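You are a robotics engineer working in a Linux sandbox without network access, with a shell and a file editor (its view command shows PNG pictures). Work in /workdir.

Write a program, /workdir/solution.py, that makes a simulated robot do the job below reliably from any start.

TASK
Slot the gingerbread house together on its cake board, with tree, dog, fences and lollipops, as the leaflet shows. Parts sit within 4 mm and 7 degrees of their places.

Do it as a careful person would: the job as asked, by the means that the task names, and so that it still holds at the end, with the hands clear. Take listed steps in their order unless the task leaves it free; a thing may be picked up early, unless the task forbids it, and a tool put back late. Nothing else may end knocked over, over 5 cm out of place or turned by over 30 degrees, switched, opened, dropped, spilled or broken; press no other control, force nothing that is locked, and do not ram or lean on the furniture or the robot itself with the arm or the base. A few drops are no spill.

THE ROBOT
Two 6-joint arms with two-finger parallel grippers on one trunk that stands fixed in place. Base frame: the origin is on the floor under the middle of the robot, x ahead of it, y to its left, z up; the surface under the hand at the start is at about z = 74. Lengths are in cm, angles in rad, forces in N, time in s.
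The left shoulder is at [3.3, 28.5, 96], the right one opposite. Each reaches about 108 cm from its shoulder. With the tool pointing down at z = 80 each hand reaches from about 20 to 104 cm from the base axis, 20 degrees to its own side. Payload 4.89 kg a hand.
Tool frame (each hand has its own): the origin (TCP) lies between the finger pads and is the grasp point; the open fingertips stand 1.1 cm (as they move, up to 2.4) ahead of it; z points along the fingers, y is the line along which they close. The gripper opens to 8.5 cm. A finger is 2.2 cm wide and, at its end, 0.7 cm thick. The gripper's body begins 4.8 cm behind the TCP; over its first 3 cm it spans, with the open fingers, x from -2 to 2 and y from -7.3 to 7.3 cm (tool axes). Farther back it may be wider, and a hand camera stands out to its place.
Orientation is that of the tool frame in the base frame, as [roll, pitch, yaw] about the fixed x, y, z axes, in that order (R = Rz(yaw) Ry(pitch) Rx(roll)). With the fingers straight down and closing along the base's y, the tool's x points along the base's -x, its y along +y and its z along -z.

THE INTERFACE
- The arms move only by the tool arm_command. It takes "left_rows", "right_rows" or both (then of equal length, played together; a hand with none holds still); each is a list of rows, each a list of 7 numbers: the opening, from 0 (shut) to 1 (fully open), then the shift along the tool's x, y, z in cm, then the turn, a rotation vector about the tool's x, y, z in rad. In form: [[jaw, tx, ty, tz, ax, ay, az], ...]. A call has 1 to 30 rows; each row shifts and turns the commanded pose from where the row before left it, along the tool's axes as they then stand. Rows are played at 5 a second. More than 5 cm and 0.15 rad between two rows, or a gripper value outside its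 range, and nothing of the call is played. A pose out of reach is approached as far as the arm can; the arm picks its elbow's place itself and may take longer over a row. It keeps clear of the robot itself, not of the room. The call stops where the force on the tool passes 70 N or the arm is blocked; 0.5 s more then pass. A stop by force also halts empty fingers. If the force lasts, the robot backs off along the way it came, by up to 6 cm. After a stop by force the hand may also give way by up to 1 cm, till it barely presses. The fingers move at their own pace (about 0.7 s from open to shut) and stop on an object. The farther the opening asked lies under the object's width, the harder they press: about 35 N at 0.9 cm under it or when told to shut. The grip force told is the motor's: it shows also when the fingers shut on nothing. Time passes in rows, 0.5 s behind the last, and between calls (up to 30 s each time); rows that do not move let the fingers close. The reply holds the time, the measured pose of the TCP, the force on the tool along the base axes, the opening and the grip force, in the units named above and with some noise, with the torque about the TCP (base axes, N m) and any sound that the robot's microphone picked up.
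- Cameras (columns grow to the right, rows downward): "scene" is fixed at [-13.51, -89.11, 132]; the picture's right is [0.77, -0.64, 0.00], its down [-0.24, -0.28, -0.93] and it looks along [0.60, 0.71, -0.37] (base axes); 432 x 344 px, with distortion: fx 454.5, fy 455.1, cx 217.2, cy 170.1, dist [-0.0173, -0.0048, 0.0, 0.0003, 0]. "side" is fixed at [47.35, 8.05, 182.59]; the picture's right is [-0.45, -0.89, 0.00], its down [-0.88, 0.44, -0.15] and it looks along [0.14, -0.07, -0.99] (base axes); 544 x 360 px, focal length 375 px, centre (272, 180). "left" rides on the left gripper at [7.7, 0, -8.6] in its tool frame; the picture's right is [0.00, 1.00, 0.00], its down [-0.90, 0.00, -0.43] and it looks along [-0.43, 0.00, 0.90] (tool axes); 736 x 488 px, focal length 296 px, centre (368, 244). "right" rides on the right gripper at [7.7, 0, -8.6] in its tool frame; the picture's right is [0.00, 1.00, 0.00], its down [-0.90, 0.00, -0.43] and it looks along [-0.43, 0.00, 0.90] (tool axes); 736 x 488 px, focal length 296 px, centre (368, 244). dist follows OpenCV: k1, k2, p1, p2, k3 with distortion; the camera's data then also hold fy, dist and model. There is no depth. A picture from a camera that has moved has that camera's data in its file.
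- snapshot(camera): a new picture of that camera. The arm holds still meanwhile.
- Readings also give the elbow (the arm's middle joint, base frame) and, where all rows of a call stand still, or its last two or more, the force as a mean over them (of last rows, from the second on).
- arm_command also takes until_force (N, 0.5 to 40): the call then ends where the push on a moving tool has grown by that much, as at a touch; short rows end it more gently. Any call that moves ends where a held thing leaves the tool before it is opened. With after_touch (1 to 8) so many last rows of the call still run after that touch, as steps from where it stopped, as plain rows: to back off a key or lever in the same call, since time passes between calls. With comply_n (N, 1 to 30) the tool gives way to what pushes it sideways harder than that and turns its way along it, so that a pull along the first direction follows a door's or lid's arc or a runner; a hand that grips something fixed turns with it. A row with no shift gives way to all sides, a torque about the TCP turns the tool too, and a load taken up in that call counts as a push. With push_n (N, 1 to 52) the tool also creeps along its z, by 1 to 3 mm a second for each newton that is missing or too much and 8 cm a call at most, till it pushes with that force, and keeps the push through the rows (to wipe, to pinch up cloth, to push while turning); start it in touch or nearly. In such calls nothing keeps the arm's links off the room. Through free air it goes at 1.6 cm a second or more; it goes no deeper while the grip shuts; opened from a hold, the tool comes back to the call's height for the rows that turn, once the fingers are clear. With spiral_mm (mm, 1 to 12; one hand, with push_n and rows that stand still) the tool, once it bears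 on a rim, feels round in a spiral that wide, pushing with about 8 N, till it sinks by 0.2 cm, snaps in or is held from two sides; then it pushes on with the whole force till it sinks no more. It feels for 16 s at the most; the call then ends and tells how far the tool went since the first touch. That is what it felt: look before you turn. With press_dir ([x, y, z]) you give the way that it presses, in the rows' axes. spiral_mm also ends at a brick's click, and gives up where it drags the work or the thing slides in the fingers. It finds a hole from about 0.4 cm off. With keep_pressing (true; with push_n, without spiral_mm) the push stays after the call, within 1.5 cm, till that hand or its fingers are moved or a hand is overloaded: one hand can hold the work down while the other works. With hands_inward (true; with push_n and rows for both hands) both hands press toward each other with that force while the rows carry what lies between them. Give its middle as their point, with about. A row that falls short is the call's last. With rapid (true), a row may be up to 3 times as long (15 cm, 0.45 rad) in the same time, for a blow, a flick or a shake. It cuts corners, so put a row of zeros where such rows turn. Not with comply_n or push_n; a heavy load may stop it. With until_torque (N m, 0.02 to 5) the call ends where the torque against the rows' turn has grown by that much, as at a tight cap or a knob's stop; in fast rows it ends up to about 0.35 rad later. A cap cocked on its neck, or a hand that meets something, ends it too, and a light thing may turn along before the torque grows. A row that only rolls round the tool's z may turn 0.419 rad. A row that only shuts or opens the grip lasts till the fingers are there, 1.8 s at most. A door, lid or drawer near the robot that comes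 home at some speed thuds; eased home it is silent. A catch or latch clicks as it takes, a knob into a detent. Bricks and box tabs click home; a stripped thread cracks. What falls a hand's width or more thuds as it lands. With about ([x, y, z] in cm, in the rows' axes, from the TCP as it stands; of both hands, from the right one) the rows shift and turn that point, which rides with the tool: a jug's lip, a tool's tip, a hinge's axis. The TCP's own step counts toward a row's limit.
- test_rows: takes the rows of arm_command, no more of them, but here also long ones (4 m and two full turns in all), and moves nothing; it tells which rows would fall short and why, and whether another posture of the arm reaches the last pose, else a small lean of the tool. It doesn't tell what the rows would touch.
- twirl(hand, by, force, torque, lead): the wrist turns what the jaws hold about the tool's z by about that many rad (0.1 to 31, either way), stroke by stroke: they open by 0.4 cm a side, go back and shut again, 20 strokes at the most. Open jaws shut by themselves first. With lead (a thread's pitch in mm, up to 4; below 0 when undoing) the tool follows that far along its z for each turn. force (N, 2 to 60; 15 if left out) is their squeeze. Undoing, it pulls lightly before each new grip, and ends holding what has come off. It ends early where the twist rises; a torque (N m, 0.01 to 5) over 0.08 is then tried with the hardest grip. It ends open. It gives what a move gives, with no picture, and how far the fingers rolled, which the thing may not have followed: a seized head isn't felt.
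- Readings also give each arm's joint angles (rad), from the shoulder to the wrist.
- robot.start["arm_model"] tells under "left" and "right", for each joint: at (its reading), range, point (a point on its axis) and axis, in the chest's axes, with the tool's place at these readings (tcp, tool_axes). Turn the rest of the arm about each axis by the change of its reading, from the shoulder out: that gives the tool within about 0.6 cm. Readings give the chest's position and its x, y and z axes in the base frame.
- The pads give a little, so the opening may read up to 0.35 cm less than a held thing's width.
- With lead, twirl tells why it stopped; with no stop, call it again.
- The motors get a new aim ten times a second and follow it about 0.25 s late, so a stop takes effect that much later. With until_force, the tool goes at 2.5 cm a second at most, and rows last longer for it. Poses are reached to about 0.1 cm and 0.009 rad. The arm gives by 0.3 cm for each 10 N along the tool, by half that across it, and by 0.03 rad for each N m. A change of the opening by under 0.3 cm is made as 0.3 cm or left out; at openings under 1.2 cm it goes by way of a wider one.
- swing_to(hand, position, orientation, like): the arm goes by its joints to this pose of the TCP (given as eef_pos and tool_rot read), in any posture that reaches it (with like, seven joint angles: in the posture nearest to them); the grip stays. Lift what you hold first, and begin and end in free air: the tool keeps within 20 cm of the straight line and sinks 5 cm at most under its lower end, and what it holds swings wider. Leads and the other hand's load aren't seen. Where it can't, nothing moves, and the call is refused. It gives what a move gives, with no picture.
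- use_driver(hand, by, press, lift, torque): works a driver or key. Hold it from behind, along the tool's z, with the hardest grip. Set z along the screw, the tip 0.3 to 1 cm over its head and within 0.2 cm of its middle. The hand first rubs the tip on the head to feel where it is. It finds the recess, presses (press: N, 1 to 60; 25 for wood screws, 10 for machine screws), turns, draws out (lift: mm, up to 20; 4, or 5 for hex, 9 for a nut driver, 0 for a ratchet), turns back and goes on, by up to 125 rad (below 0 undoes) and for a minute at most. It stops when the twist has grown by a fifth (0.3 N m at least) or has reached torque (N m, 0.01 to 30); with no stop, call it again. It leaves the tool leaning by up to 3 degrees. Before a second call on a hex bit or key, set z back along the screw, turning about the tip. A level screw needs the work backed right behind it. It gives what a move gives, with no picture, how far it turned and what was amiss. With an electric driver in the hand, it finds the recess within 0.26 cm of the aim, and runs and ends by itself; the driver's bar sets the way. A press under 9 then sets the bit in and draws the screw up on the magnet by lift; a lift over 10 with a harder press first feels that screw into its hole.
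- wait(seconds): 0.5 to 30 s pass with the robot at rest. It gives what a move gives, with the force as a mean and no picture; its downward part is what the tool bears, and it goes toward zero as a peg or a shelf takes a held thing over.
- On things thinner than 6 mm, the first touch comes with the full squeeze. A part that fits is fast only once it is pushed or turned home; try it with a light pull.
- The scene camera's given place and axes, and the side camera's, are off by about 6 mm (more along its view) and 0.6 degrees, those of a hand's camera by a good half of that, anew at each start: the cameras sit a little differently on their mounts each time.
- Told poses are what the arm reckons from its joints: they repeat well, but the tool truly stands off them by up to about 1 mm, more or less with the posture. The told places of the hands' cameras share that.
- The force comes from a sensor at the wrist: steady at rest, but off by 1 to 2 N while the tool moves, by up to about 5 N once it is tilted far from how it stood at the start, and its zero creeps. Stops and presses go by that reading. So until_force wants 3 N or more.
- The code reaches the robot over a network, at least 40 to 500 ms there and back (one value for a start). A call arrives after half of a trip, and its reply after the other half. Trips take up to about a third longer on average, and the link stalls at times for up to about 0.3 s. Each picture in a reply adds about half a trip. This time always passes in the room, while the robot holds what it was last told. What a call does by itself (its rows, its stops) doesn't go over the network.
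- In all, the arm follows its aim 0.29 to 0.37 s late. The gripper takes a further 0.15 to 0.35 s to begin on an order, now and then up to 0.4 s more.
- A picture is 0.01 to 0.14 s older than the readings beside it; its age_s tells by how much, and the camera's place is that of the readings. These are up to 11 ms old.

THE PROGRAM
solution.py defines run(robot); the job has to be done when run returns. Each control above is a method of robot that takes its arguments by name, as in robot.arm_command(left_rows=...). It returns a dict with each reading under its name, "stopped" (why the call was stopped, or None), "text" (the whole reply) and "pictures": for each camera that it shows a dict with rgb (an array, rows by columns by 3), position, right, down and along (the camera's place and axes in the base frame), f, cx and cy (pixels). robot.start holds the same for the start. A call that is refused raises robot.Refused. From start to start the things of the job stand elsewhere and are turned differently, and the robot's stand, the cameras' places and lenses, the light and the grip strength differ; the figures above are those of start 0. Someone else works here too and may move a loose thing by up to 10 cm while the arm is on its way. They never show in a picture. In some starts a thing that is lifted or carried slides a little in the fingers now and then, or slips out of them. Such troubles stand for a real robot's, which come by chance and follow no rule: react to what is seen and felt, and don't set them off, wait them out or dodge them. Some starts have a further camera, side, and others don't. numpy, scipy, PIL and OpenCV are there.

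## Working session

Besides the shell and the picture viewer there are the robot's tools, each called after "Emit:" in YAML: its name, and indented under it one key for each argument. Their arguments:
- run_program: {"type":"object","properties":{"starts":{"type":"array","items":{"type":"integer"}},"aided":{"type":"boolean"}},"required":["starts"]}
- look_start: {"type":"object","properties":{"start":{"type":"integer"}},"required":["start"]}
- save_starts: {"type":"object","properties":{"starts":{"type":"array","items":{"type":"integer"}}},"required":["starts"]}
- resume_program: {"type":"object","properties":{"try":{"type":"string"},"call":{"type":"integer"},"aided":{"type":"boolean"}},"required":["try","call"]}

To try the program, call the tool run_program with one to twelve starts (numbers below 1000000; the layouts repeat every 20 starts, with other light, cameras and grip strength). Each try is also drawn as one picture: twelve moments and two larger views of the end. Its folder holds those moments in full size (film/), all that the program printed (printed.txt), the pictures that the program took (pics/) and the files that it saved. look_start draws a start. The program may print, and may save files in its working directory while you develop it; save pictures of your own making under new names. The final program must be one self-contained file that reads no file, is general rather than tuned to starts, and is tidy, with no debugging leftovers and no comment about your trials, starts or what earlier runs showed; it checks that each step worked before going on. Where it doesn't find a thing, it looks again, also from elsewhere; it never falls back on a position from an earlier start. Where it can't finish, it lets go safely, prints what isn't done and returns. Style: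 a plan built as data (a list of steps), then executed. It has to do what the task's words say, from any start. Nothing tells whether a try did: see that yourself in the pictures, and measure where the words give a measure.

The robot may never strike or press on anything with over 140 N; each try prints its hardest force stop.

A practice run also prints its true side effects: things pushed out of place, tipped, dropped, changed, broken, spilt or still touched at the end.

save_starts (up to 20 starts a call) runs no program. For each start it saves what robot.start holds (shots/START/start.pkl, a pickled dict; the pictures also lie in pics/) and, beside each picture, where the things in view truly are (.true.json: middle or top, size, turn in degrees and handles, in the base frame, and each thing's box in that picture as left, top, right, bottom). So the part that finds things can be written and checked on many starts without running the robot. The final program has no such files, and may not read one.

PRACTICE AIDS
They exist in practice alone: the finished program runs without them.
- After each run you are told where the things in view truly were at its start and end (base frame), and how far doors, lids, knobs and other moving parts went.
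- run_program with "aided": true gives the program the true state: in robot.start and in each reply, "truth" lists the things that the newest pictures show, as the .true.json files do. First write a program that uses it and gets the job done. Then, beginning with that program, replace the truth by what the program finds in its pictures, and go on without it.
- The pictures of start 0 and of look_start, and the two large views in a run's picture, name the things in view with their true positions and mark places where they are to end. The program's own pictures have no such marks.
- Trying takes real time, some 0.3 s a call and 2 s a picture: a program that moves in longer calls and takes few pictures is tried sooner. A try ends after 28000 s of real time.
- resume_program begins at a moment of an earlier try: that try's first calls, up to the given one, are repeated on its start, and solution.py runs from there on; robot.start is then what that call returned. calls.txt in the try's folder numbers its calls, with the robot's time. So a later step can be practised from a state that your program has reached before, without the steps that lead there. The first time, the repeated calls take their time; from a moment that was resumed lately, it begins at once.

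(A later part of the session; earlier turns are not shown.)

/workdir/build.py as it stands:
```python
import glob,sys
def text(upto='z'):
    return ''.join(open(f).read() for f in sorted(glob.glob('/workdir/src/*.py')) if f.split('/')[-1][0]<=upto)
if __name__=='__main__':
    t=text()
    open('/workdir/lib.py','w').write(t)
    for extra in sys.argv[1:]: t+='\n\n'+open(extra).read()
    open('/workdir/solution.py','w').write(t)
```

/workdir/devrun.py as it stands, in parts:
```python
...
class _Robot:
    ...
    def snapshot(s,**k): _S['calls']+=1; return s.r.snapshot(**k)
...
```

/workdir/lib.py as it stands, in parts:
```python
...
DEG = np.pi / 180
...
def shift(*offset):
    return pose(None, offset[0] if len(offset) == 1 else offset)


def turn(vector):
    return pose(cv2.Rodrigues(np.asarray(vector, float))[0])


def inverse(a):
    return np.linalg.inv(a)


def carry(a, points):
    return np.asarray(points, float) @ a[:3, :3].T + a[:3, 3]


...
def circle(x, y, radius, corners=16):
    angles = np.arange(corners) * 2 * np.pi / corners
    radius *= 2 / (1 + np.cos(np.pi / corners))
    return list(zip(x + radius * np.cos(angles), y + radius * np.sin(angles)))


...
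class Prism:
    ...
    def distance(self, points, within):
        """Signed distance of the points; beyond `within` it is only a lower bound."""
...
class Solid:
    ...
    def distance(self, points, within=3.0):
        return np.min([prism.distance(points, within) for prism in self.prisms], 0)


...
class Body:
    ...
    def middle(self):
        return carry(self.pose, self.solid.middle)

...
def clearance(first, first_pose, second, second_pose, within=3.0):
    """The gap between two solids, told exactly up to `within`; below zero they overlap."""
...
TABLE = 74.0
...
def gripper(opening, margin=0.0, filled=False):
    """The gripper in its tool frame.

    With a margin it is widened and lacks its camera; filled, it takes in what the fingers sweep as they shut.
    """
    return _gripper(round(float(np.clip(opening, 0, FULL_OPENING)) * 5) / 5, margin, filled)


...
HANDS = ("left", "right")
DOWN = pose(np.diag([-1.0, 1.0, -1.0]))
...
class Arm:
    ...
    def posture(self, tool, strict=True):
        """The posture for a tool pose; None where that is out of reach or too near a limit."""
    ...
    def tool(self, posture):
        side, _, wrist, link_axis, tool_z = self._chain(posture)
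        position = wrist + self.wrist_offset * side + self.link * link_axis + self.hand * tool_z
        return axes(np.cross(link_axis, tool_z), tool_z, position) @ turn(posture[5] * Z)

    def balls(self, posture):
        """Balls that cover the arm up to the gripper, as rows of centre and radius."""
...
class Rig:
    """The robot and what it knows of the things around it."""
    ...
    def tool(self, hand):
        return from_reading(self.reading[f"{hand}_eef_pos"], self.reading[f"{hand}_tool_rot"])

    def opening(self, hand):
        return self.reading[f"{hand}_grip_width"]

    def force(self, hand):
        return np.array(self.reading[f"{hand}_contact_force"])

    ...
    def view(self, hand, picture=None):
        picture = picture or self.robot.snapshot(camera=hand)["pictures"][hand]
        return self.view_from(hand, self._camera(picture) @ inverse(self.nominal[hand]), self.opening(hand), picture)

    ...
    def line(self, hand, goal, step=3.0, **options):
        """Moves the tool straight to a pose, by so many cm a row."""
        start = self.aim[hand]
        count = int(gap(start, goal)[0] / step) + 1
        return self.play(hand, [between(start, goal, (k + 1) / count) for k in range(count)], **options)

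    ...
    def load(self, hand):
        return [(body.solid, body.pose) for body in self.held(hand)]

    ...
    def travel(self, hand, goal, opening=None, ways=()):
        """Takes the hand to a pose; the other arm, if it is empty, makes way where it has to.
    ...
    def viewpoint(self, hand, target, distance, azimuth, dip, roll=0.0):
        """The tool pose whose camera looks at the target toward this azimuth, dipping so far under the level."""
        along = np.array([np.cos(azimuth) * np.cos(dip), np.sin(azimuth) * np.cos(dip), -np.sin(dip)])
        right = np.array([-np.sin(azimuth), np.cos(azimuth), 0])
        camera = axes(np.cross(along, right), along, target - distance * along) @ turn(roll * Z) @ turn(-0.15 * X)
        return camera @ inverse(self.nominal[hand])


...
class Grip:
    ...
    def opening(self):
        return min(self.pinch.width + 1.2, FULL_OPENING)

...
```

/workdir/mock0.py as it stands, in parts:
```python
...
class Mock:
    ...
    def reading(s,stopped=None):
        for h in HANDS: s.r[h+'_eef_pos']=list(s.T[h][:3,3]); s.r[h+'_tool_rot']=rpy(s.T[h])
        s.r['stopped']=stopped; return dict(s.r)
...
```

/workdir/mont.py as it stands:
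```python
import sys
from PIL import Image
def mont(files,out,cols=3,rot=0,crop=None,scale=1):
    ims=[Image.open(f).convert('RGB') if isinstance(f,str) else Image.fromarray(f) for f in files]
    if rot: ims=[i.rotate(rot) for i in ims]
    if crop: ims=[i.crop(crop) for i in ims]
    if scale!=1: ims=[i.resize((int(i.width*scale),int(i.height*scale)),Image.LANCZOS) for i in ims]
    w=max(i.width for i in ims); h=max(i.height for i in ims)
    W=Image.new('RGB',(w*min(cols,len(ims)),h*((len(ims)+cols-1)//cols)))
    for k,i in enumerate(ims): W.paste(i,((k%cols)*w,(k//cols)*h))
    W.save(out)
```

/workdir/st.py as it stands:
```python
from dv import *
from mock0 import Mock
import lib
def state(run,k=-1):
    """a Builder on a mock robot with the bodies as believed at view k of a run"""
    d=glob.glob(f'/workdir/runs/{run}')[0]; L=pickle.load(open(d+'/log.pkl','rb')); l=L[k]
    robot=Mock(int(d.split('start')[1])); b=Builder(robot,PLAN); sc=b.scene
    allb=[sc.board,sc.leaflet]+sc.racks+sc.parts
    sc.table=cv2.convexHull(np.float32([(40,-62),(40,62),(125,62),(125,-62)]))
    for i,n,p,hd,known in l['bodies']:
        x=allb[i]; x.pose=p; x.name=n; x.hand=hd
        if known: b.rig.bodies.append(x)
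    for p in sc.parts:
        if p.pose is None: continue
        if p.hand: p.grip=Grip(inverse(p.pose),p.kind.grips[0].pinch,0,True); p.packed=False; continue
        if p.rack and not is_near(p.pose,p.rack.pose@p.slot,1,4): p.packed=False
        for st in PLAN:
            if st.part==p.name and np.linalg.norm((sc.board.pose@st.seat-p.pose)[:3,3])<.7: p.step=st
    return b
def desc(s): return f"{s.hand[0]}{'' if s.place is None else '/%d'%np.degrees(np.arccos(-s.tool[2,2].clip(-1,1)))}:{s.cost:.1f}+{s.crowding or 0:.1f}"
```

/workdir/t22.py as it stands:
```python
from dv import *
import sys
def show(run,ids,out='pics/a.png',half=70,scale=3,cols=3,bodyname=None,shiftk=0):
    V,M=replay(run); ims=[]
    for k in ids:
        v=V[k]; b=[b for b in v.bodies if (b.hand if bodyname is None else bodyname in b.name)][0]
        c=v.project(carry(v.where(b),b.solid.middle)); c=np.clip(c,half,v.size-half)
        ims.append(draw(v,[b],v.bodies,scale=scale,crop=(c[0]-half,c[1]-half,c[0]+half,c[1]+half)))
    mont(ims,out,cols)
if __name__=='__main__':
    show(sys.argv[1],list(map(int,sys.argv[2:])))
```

```bash
cd /workdir && ls runs/030_start18/pics | tail -22 | tr '\n' ' '; cat t28.py; cat dv.py | head -60
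```

```text
843_right.json 843_right.png 860_left.json 860_left.png 861_right.json 861_right.png 866_right.json 866_right.png 868_left.json 868_left.png 870_left.json 870_left.png 872_right.json 872_right.png 875_right.json 875_right.png 877_left.json 877_left.png 879_left.json 879_left.png 882_left.json 882_left.png from t22 import *
show(sys.argv[1],list(map(int,sys.argv[3:])),bodyname=sys.argv[2],half=90,scale=2)
import pickle,time,glob,json
from lib import *
from mont import mont
from base import rpy2R
np.set_printoptions(precision=3,suppress=True,linewidth=170)
def campose(c):
    M=np.stack([c['right'],c['down'],c['along']],1); u,_,vt=np.linalg.svd(M); return pose(u@vt,c['position'])
def old_views(path,mounts=None):
    L=pickle.load(open(path,'rb')); V=[]; mounts=mounts or {}
    for l in L:
        h=l['cam']; tools={k:pose(rpy2R(l['last'][k+'_tool_rot']),l['last'][k+'_eef_pos']) for k in('left','right')}
        l['m']=inverse(tools[h])@campose(l['pic'])
        if h not in mounts: mounts[h]=Mount(l['m']); mounts[h].nom=l['m']
        tools[h]=campose(l['pic'])@inverse(mounts[h].nom)
        v=View(h,l['pic'],tools,{k:l['last'][k+'_grip_width'] for k in tools},mounts[h]); v.tag=l['tag']; v.truth=l['truth']; v.m=l['m']; V.append(v)
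    for h in mounts: mounts[h].balance([v.rgb for v in V if v.hand==h][:5])
    return V,mounts
def draw(view,bodies,others=(),scale=2,reach=2,crop=None,grip=False):
    im=cv2.resize(view.rgb.astype(np.uint8),None,fx=scale,fy=scale,interpolation=cv2.INTER_CUBIC)
    allb=list(bodies)+[o for o in others if o not in bodies]; P=[]
    for b in bodies:
        idx=visible_edges(view,b,allb)
        if not len(idx): continue
        px,n,_=edge_pixels(view,b,idx); off,sc=find_edges(view,px,n,b.solid.tones[idx],b.solid.edges[idx,12]>0,reach); P.append(px)
        for p,o,s in zip(px,off,sc):
            c=(0,255,0) if s>.2 and abs(o)<.6 else (255,255,0) if s>.2 and abs(o)<1.2 else (255,0,255)
            cv2.circle(im,tuple(int(x) for x in ((p+.5)*scale-.5)*16),int(16*max(1,scale/3)),c,-1,cv2.LINE_AA,4)
    if grip:
        for h in view.tools:
            for p in view.project(carry(view.where(Body(None,np.eye(4),hand=h)),gripper(view.openings[h]).outline)):
                if view.framed(p): cv2.circle(im,tuple(int(x) for x in (p+.5)*scale),1,(0,255,255),-1)
    if crop=='auto' and P:
        P=np.vstack(P); a=np.maximum(P.min(0)-15,0)*scale; b=(P.max(0)+15)*scale; im=im[int(a[1]):int(b[1]),int(a[0]):int(b[0])]
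    elif crop and crop!='auto': im=im[int(crop[1]*scale):int(crop[3]*scale),int(crop[0]*scale):int(crop[2]*scale)]
    return np.ascontiguousarray(im)
def side_residuals(views,body,others=(),reach=3):
    """median offset in cm of each outline side"""
    out={}
    for v in views:
        idx=visible_edges(v,body,[body]+list(others))
        if not len(idx): continue
        px,n,_=edge_pixels(v,body,idx); off,sc=find_edges(v,px,n,body.solid.tones[idx],body.solid.edges[idx,12]>0,reach)
        E=body.solid.edges[idx]; W=v.where(body)
        gain=((v.project(carry(W,E[:,:3]+.01*E[:,9:12]))-px)*n).sum(1)/.01
        for e,o,s,g in zip(E,off,sc,gain):
            if s>.3 and g>4: out.setdefault((tuple(e[9:12].round(2)),round(float(e[:3]@e[9:12]),2)),[]).append((o/g,*e[:3]))
    return out
def rect(view,T,ur,vr,s,ax=(0,1)):
    from dev import grid
    u=np.arange(ur[0],ur[1],1/s); v=np.arange(vr[1],vr[0],-1/s)
    P=T[:3,3]+u[None,:,None]*T[:3,ax[0]]+v[:,None,None]*T[:3,ax[1]]
    m=view.project(P).astype(np.float32)
    return grid(cv2.remap(np.float32(view.rgb),m[...,0],m[...,1],cv2.INTER_CUBIC).clip(0,255).astype(np.uint8),ur,vr,s)
def cal0():
    V,M=old_views('runs/007_start0/log.pkl')
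    for h in M:
        C=[v for v in V if v.tag=='cal' and v.hand==h]
        B=Body(BOARD,shift(63.7,10.2,76.6)@turn(9*DEG*Z))
        fit(C,{B:[.5,.5,.02,.003,.003,.02]},reaches=(16,16,8,4,2),mounts=[(M[h],[.5]*3+[.01]*3)])
        M[h].margin=.15
```

```bash
cd /workdir && cat exp7.py; python3 - <<'EOF'
from st import *
b=state('030_start18',160); L=pickle.load(open('runs/030_start18/log.pkl','rb'))
rig=b.rig; T=L[160]['tools']['right']@shift(0,0,3.4)
post=rig.arms['right'].posture(T,False); balls=rig.arms['right'].balls(post)
for body in rig.bodies:
    d=body.solid.distance(carry(inverse(body.pose),balls[:,:3]),12)-balls[:,3]
    if d.min()<6: print(body.name,body.middle.round(1),d.argmin(),d.min().round(1),balls[d.argmin()].round(1))
for body in rig.bodies:
    print(body.name,round(float(clearance(gripper(4.2),T,body.solid,body.pose,8)),1),end='; ')
EOF
ls runs/030_start18/pics | grep -E "^74[05]"
```

```text
def run(robot):
    r=Rig.__new__(Rig); r.robot=robot; r.reading=robot.start; r.aim={h:r.tool(h) for h in HANDS}; r.order={h:r.opening(h) for h in HANDS}
    h='right'; T=r.aim[h]; W=3.0; dents=0
    def pin(o,h=h):
        r.set_opening(h,o); s=f"{r.opening(h)}/{r.grip_force(h)}"+('!' if r.reading['stopped'] else ''); return s,r.grip_force(h)
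    for o in (2.9,2.88,2.86,2.84,2.82,2.8):
        out=[]
        for g in (4.2,4.2,4.15,4.1,4.05,4.0,3.6,3.55,3.5,4.2):
            r.set_opening(h,g); s,f=pin(o); out.append(s)
            if '!' in s: dents+=1; break
        print(o,*out,flush=True)
        if dents: break
    r.set_opening(h,W+1.2)
    for o0 in (2.8,.58):
      for g in (1.3,1.25):
        out=[]
        for k in range(9):
            r.set_opening('left',o0+g); out.append(f"{o0+.02*k:.2f}>"+pin(o0+.02*k,'left')[0].split('/')[0])
        print('free',g,*out)
door gable [64.8 11.8 81.8] 25 3.1 [55.6  6.5 90.7  4.6]
wall [58.8 15.2 80.1] 26 3.8 [54.4  4.1 88.1  4.6]
dog [51.3  9.4 78.5] 26 4.4 [54.4  4.1 88.1  4.6]
fence [47.8  3.  77.4] 26 5.1 [54.4  4.1 88.1  4.6]
fence [54.6  3.7 77.4] 26 3.9 [54.4  4.1 88.1  4.6]
roof panel [60.1 15.3 86.9] 26 2.3 [54.4  4.1 88.1  4.6]
roof panel [68.7 16.2 86.9] 22 5.2 [57.2  9.9 94.5  4.8]
red lollipop [61.1  4.7 78.9] 26 3.6 [54.4  4.1 88.1  4.6]
peppermint stick [64.4 15.7 89.3] 22 3.9 [57.2  9.9 94.5  4.8]
cake board 2.2; leaflet 8.0; garden rack 4.9; house rack 8.0; door gable 3.8; window gable 8.0; wall 8.0; wall 4.5; forked tree half 8.0; pointed tree half 8.0; dog 4.8; fence 0.8; fence 1.8; roof panel 3.0; roof panel 6.3; red lollipop 4.0; yellow lollipop 0.9; peppermint stick 5.6; 
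```

View /workdir/runs/030_start18/film.png

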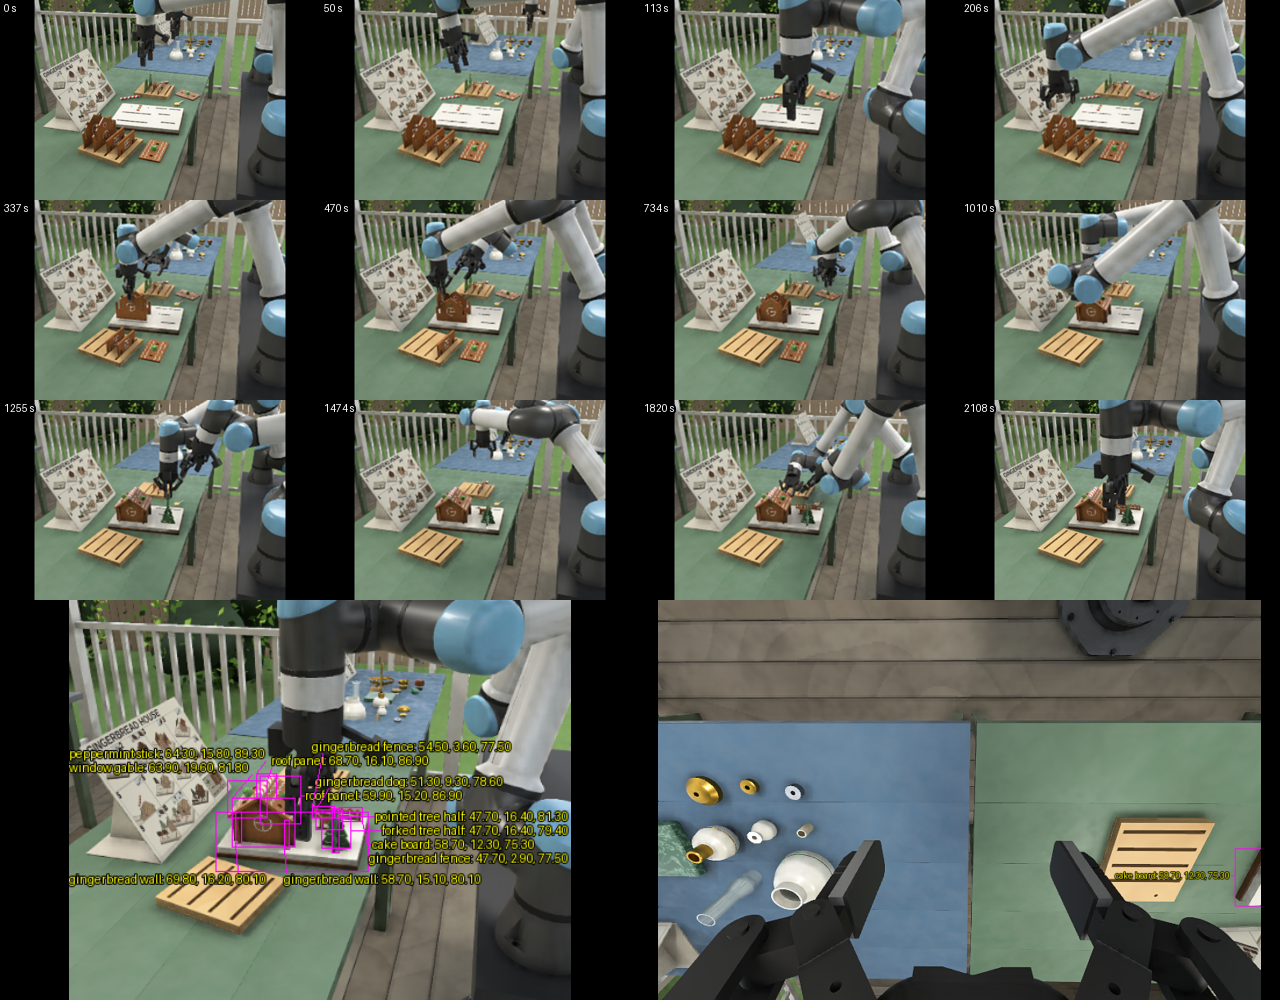

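```bash
cd /workdir && cat > exp8.py <<'EOF'
def run(robot):
    np.set_printoptions(precision=2,suppress=True)
    r=Rig.__new__(Rig); r.robot=robot; r.reading=robot.start; r.aim={h:r.tool(h) for h in HANDS}; r.order={h:r.opening(h) for h in HANDS}; r.slipped=dict.fromkeys(HANDS,False)
    h='right'; T=r.aim[h]; f0=r.force(h); t0=np.array(r.reading['right_wrist_torque'])
    G=shift(0,0,0)@T
    for adv in np.arange(1,4.6,0.25):
        ok=r.line(h,G@shift(-0.09*adv/4.5,0,adv),0.3,rest=4)
        f=r.force(h)-f0; t=np.array(r.reading['right_wrist_torque'])-t0
        print(adv,ok,r.tool(h)[:3,3],'F',f,'tool F',f@T[:3,:3],'tool T',t@T[:3,:3],r.reading['stopped'],flush=True)
        if np.linalg.norm(f)>6: break
    robot.snapshot(camera='scene')
    r.line(h,G,1.0,rest=4)
    ok=r.line(h,G@shift(0,0,4.0),0.5,rest=4,until_force=4); print(ok,r.reading['text'])
EOF
python3 build.py exp8.py
```

```text
(no output)
```

Emit:
resume_program:
  try: "030_start18"
  call: 745
  aided: true

```text
start 18: the program ran to its end; ended at 1916 s after 16 calls; force stops 1, the hardest at 70 N; side effects: none; picture: runs/031_start18/film.png
truly, at the start (base frame, cm): cake board middle [58.7, 12.3, 75.3], turned 6.0 degrees; window gable middle [73.1, 36.4, 81.1], turned -100.0 degrees; door gable middle [68.2, 37.3, 81.1], turned -100.0 degrees; gingerbread wall middle [58.4, 39.1, 78.0], turned -100.0 degrees; gingerbread wall middle [63.3, 38.2, 78.0], turned -100.0 degrees; roof panel middle [48.3, 35.0, 75.3], turned -1.0 degrees; roof panel middle [45.8, -21.0, 75.3], turned -112.0 degrees; peppermint stick middle [76.3, -7.6, 74.7], turned -55.0 degrees; forked tree half middle [69.5, -16.6, 78.7], turned -90.0 degrees; pointed tree half middle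 [69.5, -24.4, 79.2], turned -90.0 degrees; gingerbread dog middle [65.5, -20.3, 77.8], turned -90.0 degrees; gingerbread fence middle [61.5, -16.6, 76.7], turned -90.0 degrees; gingerbread fence middle [61.5, -24.4, 76.7], turned -90.0 degrees; red lollipop middle [64.8, -35.2, 74.5], turned -64.0 degrees; yellow lollipop middle [48.1, -9.2, 74.5], turned 155.0 degrees; biscuit rack middle [65.5, -20.5, 75.0], turned -90.0 degrees
truly, at the end (base frame, cm): cake board middle [58.6, 12.3, 75.3], turned 6.0 degrees; window gable middle [63.8, 19.6, 81.8], turned -174.0 degrees; door gable middle [64.6, 11.7, 81.8], turned -174.0 degrees; gingerbread wall middle [58.6, 15.1, 80.1], turned 96.0 degrees; gingerbread wall middle [69.8, 16.2, 80.1], turned 96.0 degrees; roof panel middle [59.9, 15.2, 86.9], turned 6.0 degrees; roof panel middle [68.6, 16.1, 86.9], turned -174.0 degrees; peppermint stick middle [64.2, 15.8, 89.3], turned 6.0 degrees; forked tree half middle [47.7, 16.4, 79.4], turned 5.0 degrees; pointed tree half middle [47.7, 16.4, 81.3], turned -84.0 degrees; gingerbread dog middle [51.2, 9.3, 78.6], turned 6.0 degrees; gingerbread fence middle [47.7, 3.0, 77.5], turned 6.0 degrees; gingerbread fence middle [54.4, 3.5, 77.4], turned 6.0 degrees; red lollipop middle [60.9, 4.7, 78.9], turned -174.0 degrees; yellow lollipop middle [48.1, -9.2, 74.5], turned 155.0 degrees; biscuit rack middle [65.4, -20.5, 75.0], turned -90.0 degrees
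-0.1 -0.2  0.1] tool F [0.23 0.01 0.09] tool T [-0.01 -0.03 -0.01] None
1.25 True [50.54 -4.11 78.88] F [ 0.1 -0.1  0. ] tool F [ 0.03 -0.13  0.03] tool T [-0.05 -0.02 -0.04] None
1.5 True [50.51 -4.34 78.72] F [ 0.  -1.  -0.5] tool F [ 0.29 -0.42  0.99] tool T [-0.08 -0.05 -0.03] None
1.75 True [50.42 -4.47 78.51] F [ 0.1 -0.3  0.4] tool F [ 0.45 -0.22 -0.12] tool T [-0.05 -0.07 -0.04] None
2.0 True [50.34 -4.59 78.31] F [ 0.5 -0.6 -0.3] tool F [ 0.02 -0.71  0.45] tool T [-0.13 -0.02 -0.03] None
2.25 True [50.25 -4.81 78.13] F [ 0.5 -0.2 -0.4] tool F [-0.3  -0.54  0.26] tool T [-0.1   0.04 -0.02] None
2.5 True [50.16 -4.94 77.92] F [ 0.5 -0.7 -0.1] tool F [ 0.23 -0.75  0.37] tool T [-0.13 -0.04 -0.01] None
2.75 True [50.1  -5.06 77.83] F [ 0.  -0.9  0.1] tool F [ 0.65 -0.38  0.51] tool T [-0.05 -0.1  -0.03] None
3.0 True [50.01 -5.2  77.6 ] F [ 0.  -0.8 -0.2] tool F [ 0.37 -0.34  0.65] tool T [-0.08 -0.07 -0.  ] None
3.25 True [49.98 -5.43 77.44] F [0.3 0.4 0.1] tool F [-0.28 -0.1  -0.42] tool T [-0.04  0.04 -0.03] None
3.5 False [49.93 -5.51 77.19] F [-0.7 -0.5  0.3] tool F [0.74 0.42 0.32] tool T [ 0.06 -0.12 -0.01] stopped in row 4 (right hand): the force on the tool passed its limit at 70 N (the readings are from after the stop); the commanded pose is now the measured one
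3.75 True [49.89 -5.72 77.27] F [0.4 0.6 3.1] tool F [ 1.69 -0.11 -2.7 ] tool T [-0.08 -0.33 -0.03] None
4.0 True [49.86 -5.78 77.16] F [1.7 1.8 5.7] tool F [ 2.37 -0.78 -5.69] tool T [-0.21 -0.54 -0.04] None
False time: 1915.8
left_eef_pos: [40.0, 57.94, 105.99]
left_tool_rot: [-3.14, -0.003, 3.138]
left_contact_force: [-1.1, 0.7, -0.3]
left_wrist_torque: [-0.09, -0.15, -0.05]
left_grip_width: 8.48
left_grasp_force: 0.0
left_joint angles: [-0.801, -0.325, 0.0, 2.051, 1.723, 1.573, -0.805]
left_elbow: [-2.9, 31.8, 136.3]
right_eef_pos: [49.76, -5.72, 77.46]
right_tool_rot: [-3.141, -0.788, -2.006]
right_contact_force: [-1.1, 1.8, -1.7]
right_wrist_torque: [-0.31, -0.04, 0.18]
right_grip_width: 4.21
right_grasp_force: 0.0
right_joint angles: [0.609, 0.855, 0.0, 1.337, 1.477, 1.937, -0.389]
right_elbow: [31.89, -23.11, 123.91]
right joints allow a turn about the tool's z of: [3.316, -2.618]
chest position: [0.02, -0.02, 95.99]
chest axes: [[1.0, 0.0, 0.0], [0.0, 1.0, 0.0], [0.0, 0.0, 1.0]]
stops so far: 1, the hardest at 70 N
stopped in row 9 (right hand): the force on the tool changed by as much as was asked; the commanded pose now lies on the row's line, as far along as the tool got
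```

```bash
cd /workdir && python3 - <<'EOF'
from st import *
b=state('030_start18',160); L=pickle.load(open('runs/030_start18/log.pkl','rb'))
rig=b.rig; T=L[160]['tools']['right'].copy(); T[:3,3]=[49.86,-5.78,77.16]
for body in rig.bodies:
    P=carry(inverse(T)@body.pose,body.solid.skin)
    d=gripper(4.2).distance(P,8); k=np.argsort(d)[:3]
    if d.min()<5: print(body.name,[(P[i].round(1),d[i].round(1)) for i in k])
    for r0,u in (((-7.9,3.3,-3.7),(0.38,-0.126,-0.916)),((-7.2,2.0,-2.7),(0.33,-0.06,-0.94))):
        e=np.linalg.norm(np.cross(P-r0,u),axis=1)
        if e.min()<1.5: print('   on line',body.name,P[e.argmin()].round(1),e.min().round(1))
EOF
ls runs/031_start18/pics
```

```text
cake board [(array([-3.4,  5.9, -2.6]), np.float64(2.2)), (array([-3.3,  6.3, -2.4]), np.float64(2.2)), (array([-3.6,  5.4, -2.8]), np.float64(2.3))]
   on line cake board [-7.6  3.3 -4.7] 0.1
   on line cake board [-6.7  1.8 -5.9] 0.6
garden rack [(array([ 1.2, -7.7,  3.4]), np.float64(4.8)), (array([ 1.4, -8. ,  3. ]), np.float64(4.9)), (array([ 1.6, -7.8,  3.3]), np.float64(4.9))]
door gable [(array([ -7.1,  -2.4, -20.6]), np.float64(3.8)), (array([ -7.1,  -2.7, -20.9]), np.float64(3.8)), (array([ -7.6,  -2.4, -20.2]), np.float64(4.1))]
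wall [(array([ -8.1,  -1.7, -17.1]), np.float64(4.4)), (array([ -8.3,  -1.8, -16.7]), np.float64(4.7)), (array([ -8.5,  -1.4, -17.5]), np.float64(4.7))]
dog [(array([ -6.3,   5.9, -12.8]), np.float64(4.8)), (array([ -6.3,   6. , -12.9]), np.float64(4.9)), (array([ -6.8,   5.8, -12.4]), np.float64(5.0))]
fence [(array([-3.8,  3.7, -7.2]), np.float64(0.8)), (array([-3.8,  4.1, -6.9]), np.float64(0.9)), (array([-4.1,  3.5, -7.1]), np.float64(1.1))]
   on line fence [-7.1  3.4 -5.3] 0.3
   on line fence [-6.7  3.  -4.9] 1.2
fence [(array([-5.5, -0.3, -8.9]), np.float64(1.7)), (array([-4.9,  1.2, -8.3]), np.float64(1.7)), (array([-5.6, -0.5, -9. ]), np.float64(1.8))]
   on line fence [-6.5  2.4 -6.8] 0.5
   on line fence [-5.3  1.5 -8.7] 0.3
roof panel [(array([ -6.7,  -1.1, -16.6]), np.float64(2.9)), (array([ -6.6,  -1.3, -16.8]), np.float64(2.9)), (array([ -6.6,  -1.9, -17.4]), np.float64(3.0))]
red lollipop [(array([ -6.1,  -4.8, -12.6]), np.float64(3.9)), (array([ -6.2,  -4.7, -12.9]), np.float64(3.9)), (array([ -6.4,  -4.5, -13.1]), np.float64(3.9))]
yellow lollipop [(array([-1. ,  1.4,  2.2]), np.float64(0.7)), (array([-1.2,  1.3,  2.3]), np.float64(0.8)), (array([-0.6, -1.4,  2.6]), np.float64(0.8))]
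805_right.json
805_right.png
819_scene.json
819_scene.png
```

```bash
cd /workdir && cat > exp9.py <<'EOF'
import pickle
def run(robot):
    np.set_printoptions(precision=2,suppress=True)
    r=Rig(robot); r.floor=TABLE+16; out=[]
    for yaw in (0,90,45,-90):
        T=shift(48,-12,102)@turn(yaw*DEG*Z)@DOWN
        r.travel('right',T,4.2)
        for dip in (15,):
            r.travel('left',r.viewpoint('left',np.array([48,-12,111.]),27,-90*DEG+25*DEG,dip*DEG+15*DEG),8.5)
            v=r.view('left'); out.append(dict(rgb=v.rgb,camera=v.camera,tool=r.tool('right'),f=v.focal))
    pickle.dump(out,open('g.pkl','wb'))
EOF
python3 build.py exp9.py
```

```text
(no output)
```

Emit:
run_program:
  starts: [0]
  aided: true

```text
start 0: the program ran to its end; ended at 29 s after 12 calls; force stops 0; side effects: none; picture: runs/032_start0/film.png
truly, at the start (base frame, cm): cake board middle [63.7, 10.2, 75.3], turned 9.0 degrees; window gable middle [82.9, 36.2, 81.1], turned -101.0 degrees; door gable middle [78.0, 37.2, 81.1], turned -101.0 degrees; gingerbread wall middle [68.2, 39.0, 78.0], turned -101.0 degrees; gingerbread wall middle [73.1, 38.1, 78.0], turned -101.0 degrees; roof panel middle [50.4, 34.9, 75.3], turned -167.0 degrees; roof panel middle [51.8, -26.2, 75.3], turned 152.0 degrees; peppermint stick middle [69.6, -30.9, 74.7], turned -101.0 degrees; forked tree half middle [74.5, -16.6, 78.7], turned -90.0 degrees; pointed tree half middle [74.5, -24.4, 79.2], turned -90.0 degrees; gingerbread dog middle [70.5, -20.3, 77.8], turned -90.0 degrees; gingerbread fence middle [66.5, -16.6, 76.7], turned -90.0 degrees; gingerbread fence middle [66.5, -24.4, 76.7], turned -90.0 degrees; red lollipop middle [86.7, -20.6, 74.5], turned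 9.0 degrees; yellow lollipop middle [73.9, -8.4, 75.0], turned 42.0 degrees; biscuit rack middle [70.5, -20.5, 75.0], turned -90.0 degrees
truly, at the end (base frame, cm): cake board middle [63.7, 10.2, 75.3], turned 9.0 degrees; window gable middle [82.9, 36.2, 81.1], turned -101.0 degrees; door gable middle [78.0, 37.2, 81.1], turned -101.0 degrees; gingerbread wall middle [68.2, 39.0, 78.0], turned -101.0 degrees; gingerbread wall middle [73.1, 38.1, 78.0], turned -101.0 degrees; roof panel middle [50.4, 34.9, 75.3], turned -167.0 degrees; roof panel middle [51.8, -26.2, 75.3], turned 152.0 degrees; peppermint stick middle [69.6, -30.9, 74.7], turned -101.0 degrees; forked tree half middle [74.5, -16.6, 78.7], turned -90.0 degrees; pointed tree half middle [74.5, -24.4, 79.2], turned -90.0 degrees; gingerbread dog middle [70.5, -20.3, 77.8], turned -90.0 degrees; gingerbread fence middle [66.5, -16.6, 76.7], turned -90.0 degrees; gingerbread fence middle [66.5, -24.4, 76.7], turned -90.0 degrees; red lollipop middle [86.7, -20.6, 74.5], turned 9.0 degrees; yellow lollipop middle [73.9, -8.4, 75.0], turned 42.0 degrees; biscuit rack middle [70.5, -20.5, 75.0], turned -90.0 degrees
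```

```bash
cd /workdir && python3 build.py devrun.py && cat > t31.py <<'EOF'
from dv import *
G=pickle.load(open('runs/032_start0/g.pkl','rb')); ims=[]
for g in G:
    im=cv2.resize(g['rgb'].astype(np.uint8),None,fx=3,fy=3,interpolation=cv2.INTER_CUBIC)
    im=(255*(im/255.)**0.6).astype(np.uint8)
    def pr(P):
        q=carry(inverse(g['camera'])@g['tool'],P); return (q[:,:2]/q[:,2:]*g['f']+[368,244])*3
    for p in pr(gripper(4.2).outline): cv2.circle(im,tuple(map(int,p)),2,(0,255,255),-1)
    p=pr(np.array([[-4.9,1.2,-8.3]]))[0]; cv2.circle(im,tuple(map(int,p)),5,(255,0,0),-1)
    c=pr(np.array([[0,0,-10.]]))[0].astype(int); ims.append(im[max(c[1]-330,0):c[1]+400,c[0]-380:c[0]+380])
h=min(i.shape[0] for i in ims); ims=[i[:h] for i in ims]
cv2.imwrite('pics/a.png',np.vstack([np.hstack(ims[:2]),np.hstack(ims[2:])])[...,::-1])
EOF
python3 t31.py
```

```text
(no output)
```

View /workdir/pics/a.png

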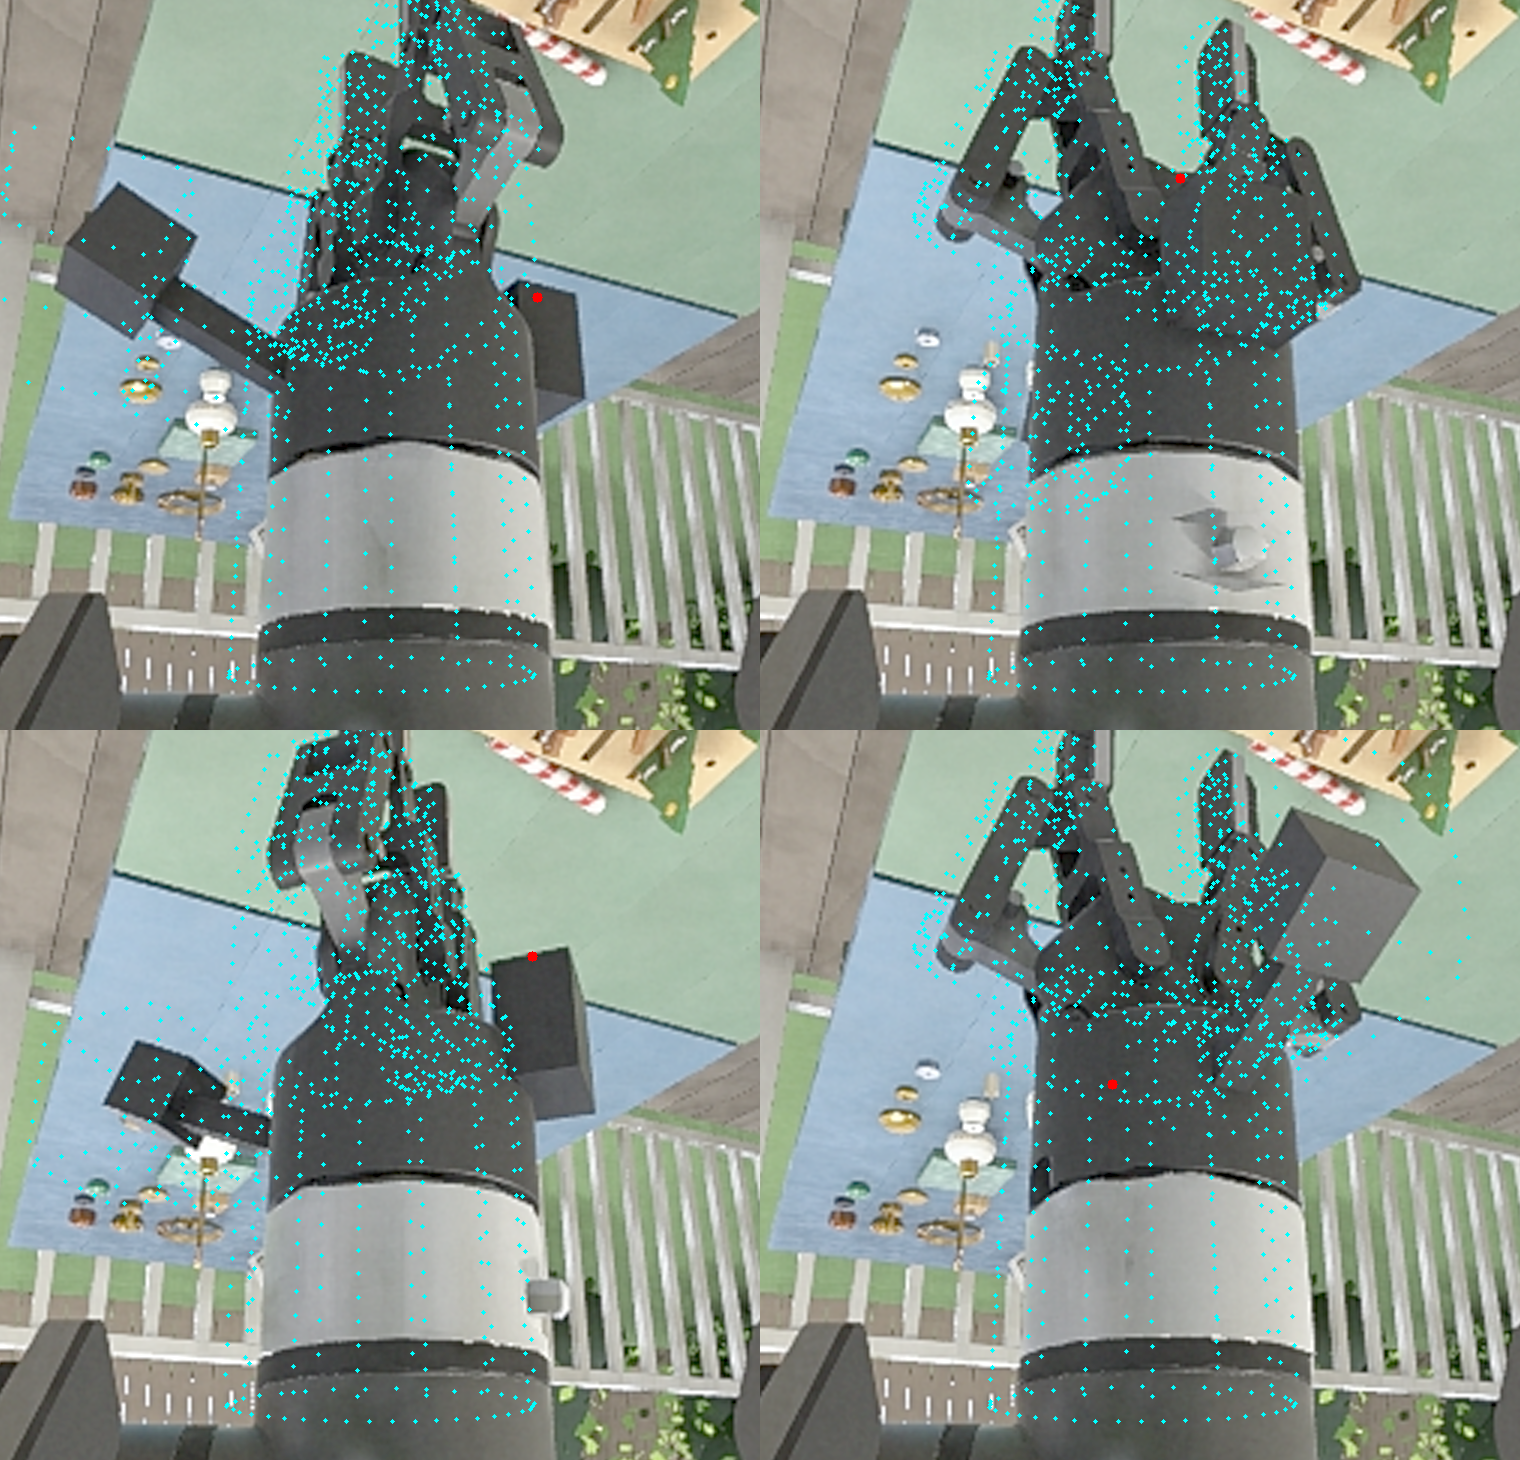

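```bash
cd /workdir && cat > t31.py <<'EOF'
from dv import *
import itertools
G=pickle.load(open('runs/032_start0/g.pkl','rb')); ims=[]
l=[l for l in pickle.load(open('runs/030_start0/log.pkl','rb')) if l['hand']=='left'][-1]
fix=inverse(l['nominal'])@l['mount']
boxes=[((-5.7,-3.2),(-2.1,2.1),(-12.4,-8.3)),((-4.9,-3.5),(-.6,.6),(-17.6,-16.3)),((6.3,10.6),(-2.2,2.2),(-12.6,-7.9)),((3,7),(-1,1),(-13.5,-10.5))]
for g in G:
    im=cv2.resize(g['rgb'].astype(np.uint8),None,fx=4,fy=4,interpolation=cv2.INTER_CUBIC)
    im=(255*(im/255.)**0.55).astype(np.uint8)
    def pr(P):
        q=carry(inverse(g['camera']@fix)@g['tool'],P); return (q[:,:2]/q[:,2:]*g['f']+[368,244])*4
    for b in boxes:
        C=np.array(list(itertools.product(*b))); p=pr(C).astype(int)
        for i,j in itertools.combinations(range(8),2):
            if (C[i]!=C[j]).sum()==1: cv2.line(im,tuple(map(int,p[i])),tuple(map(int,p[j])),(0,255,255),1)
    for z in (-9.5,-14,-20):
        for p in pr(np.c_[np.array(circle(0,0,3.9,24)),np.full(24,z)]): cv2.circle(im,tuple(map(int,p)),2,(255,0,0),-1)
    c=pr(np.array([[0,0,-12.]]))[0].astype(int); ims.append(im[max(c[1]-350,0):c[1]+380,c[0]-450:c[0]+450])
h=min(i.shape[0] for i in ims); ims=[i[:h] for i in ims]
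cv2.imwrite('pics/a.png',np.vstack([np.hstack(ims[:2]),np.hstack(ims[2:])])[...,::-1])
EOF
python3 t31.py
```

```text
(no output)
```

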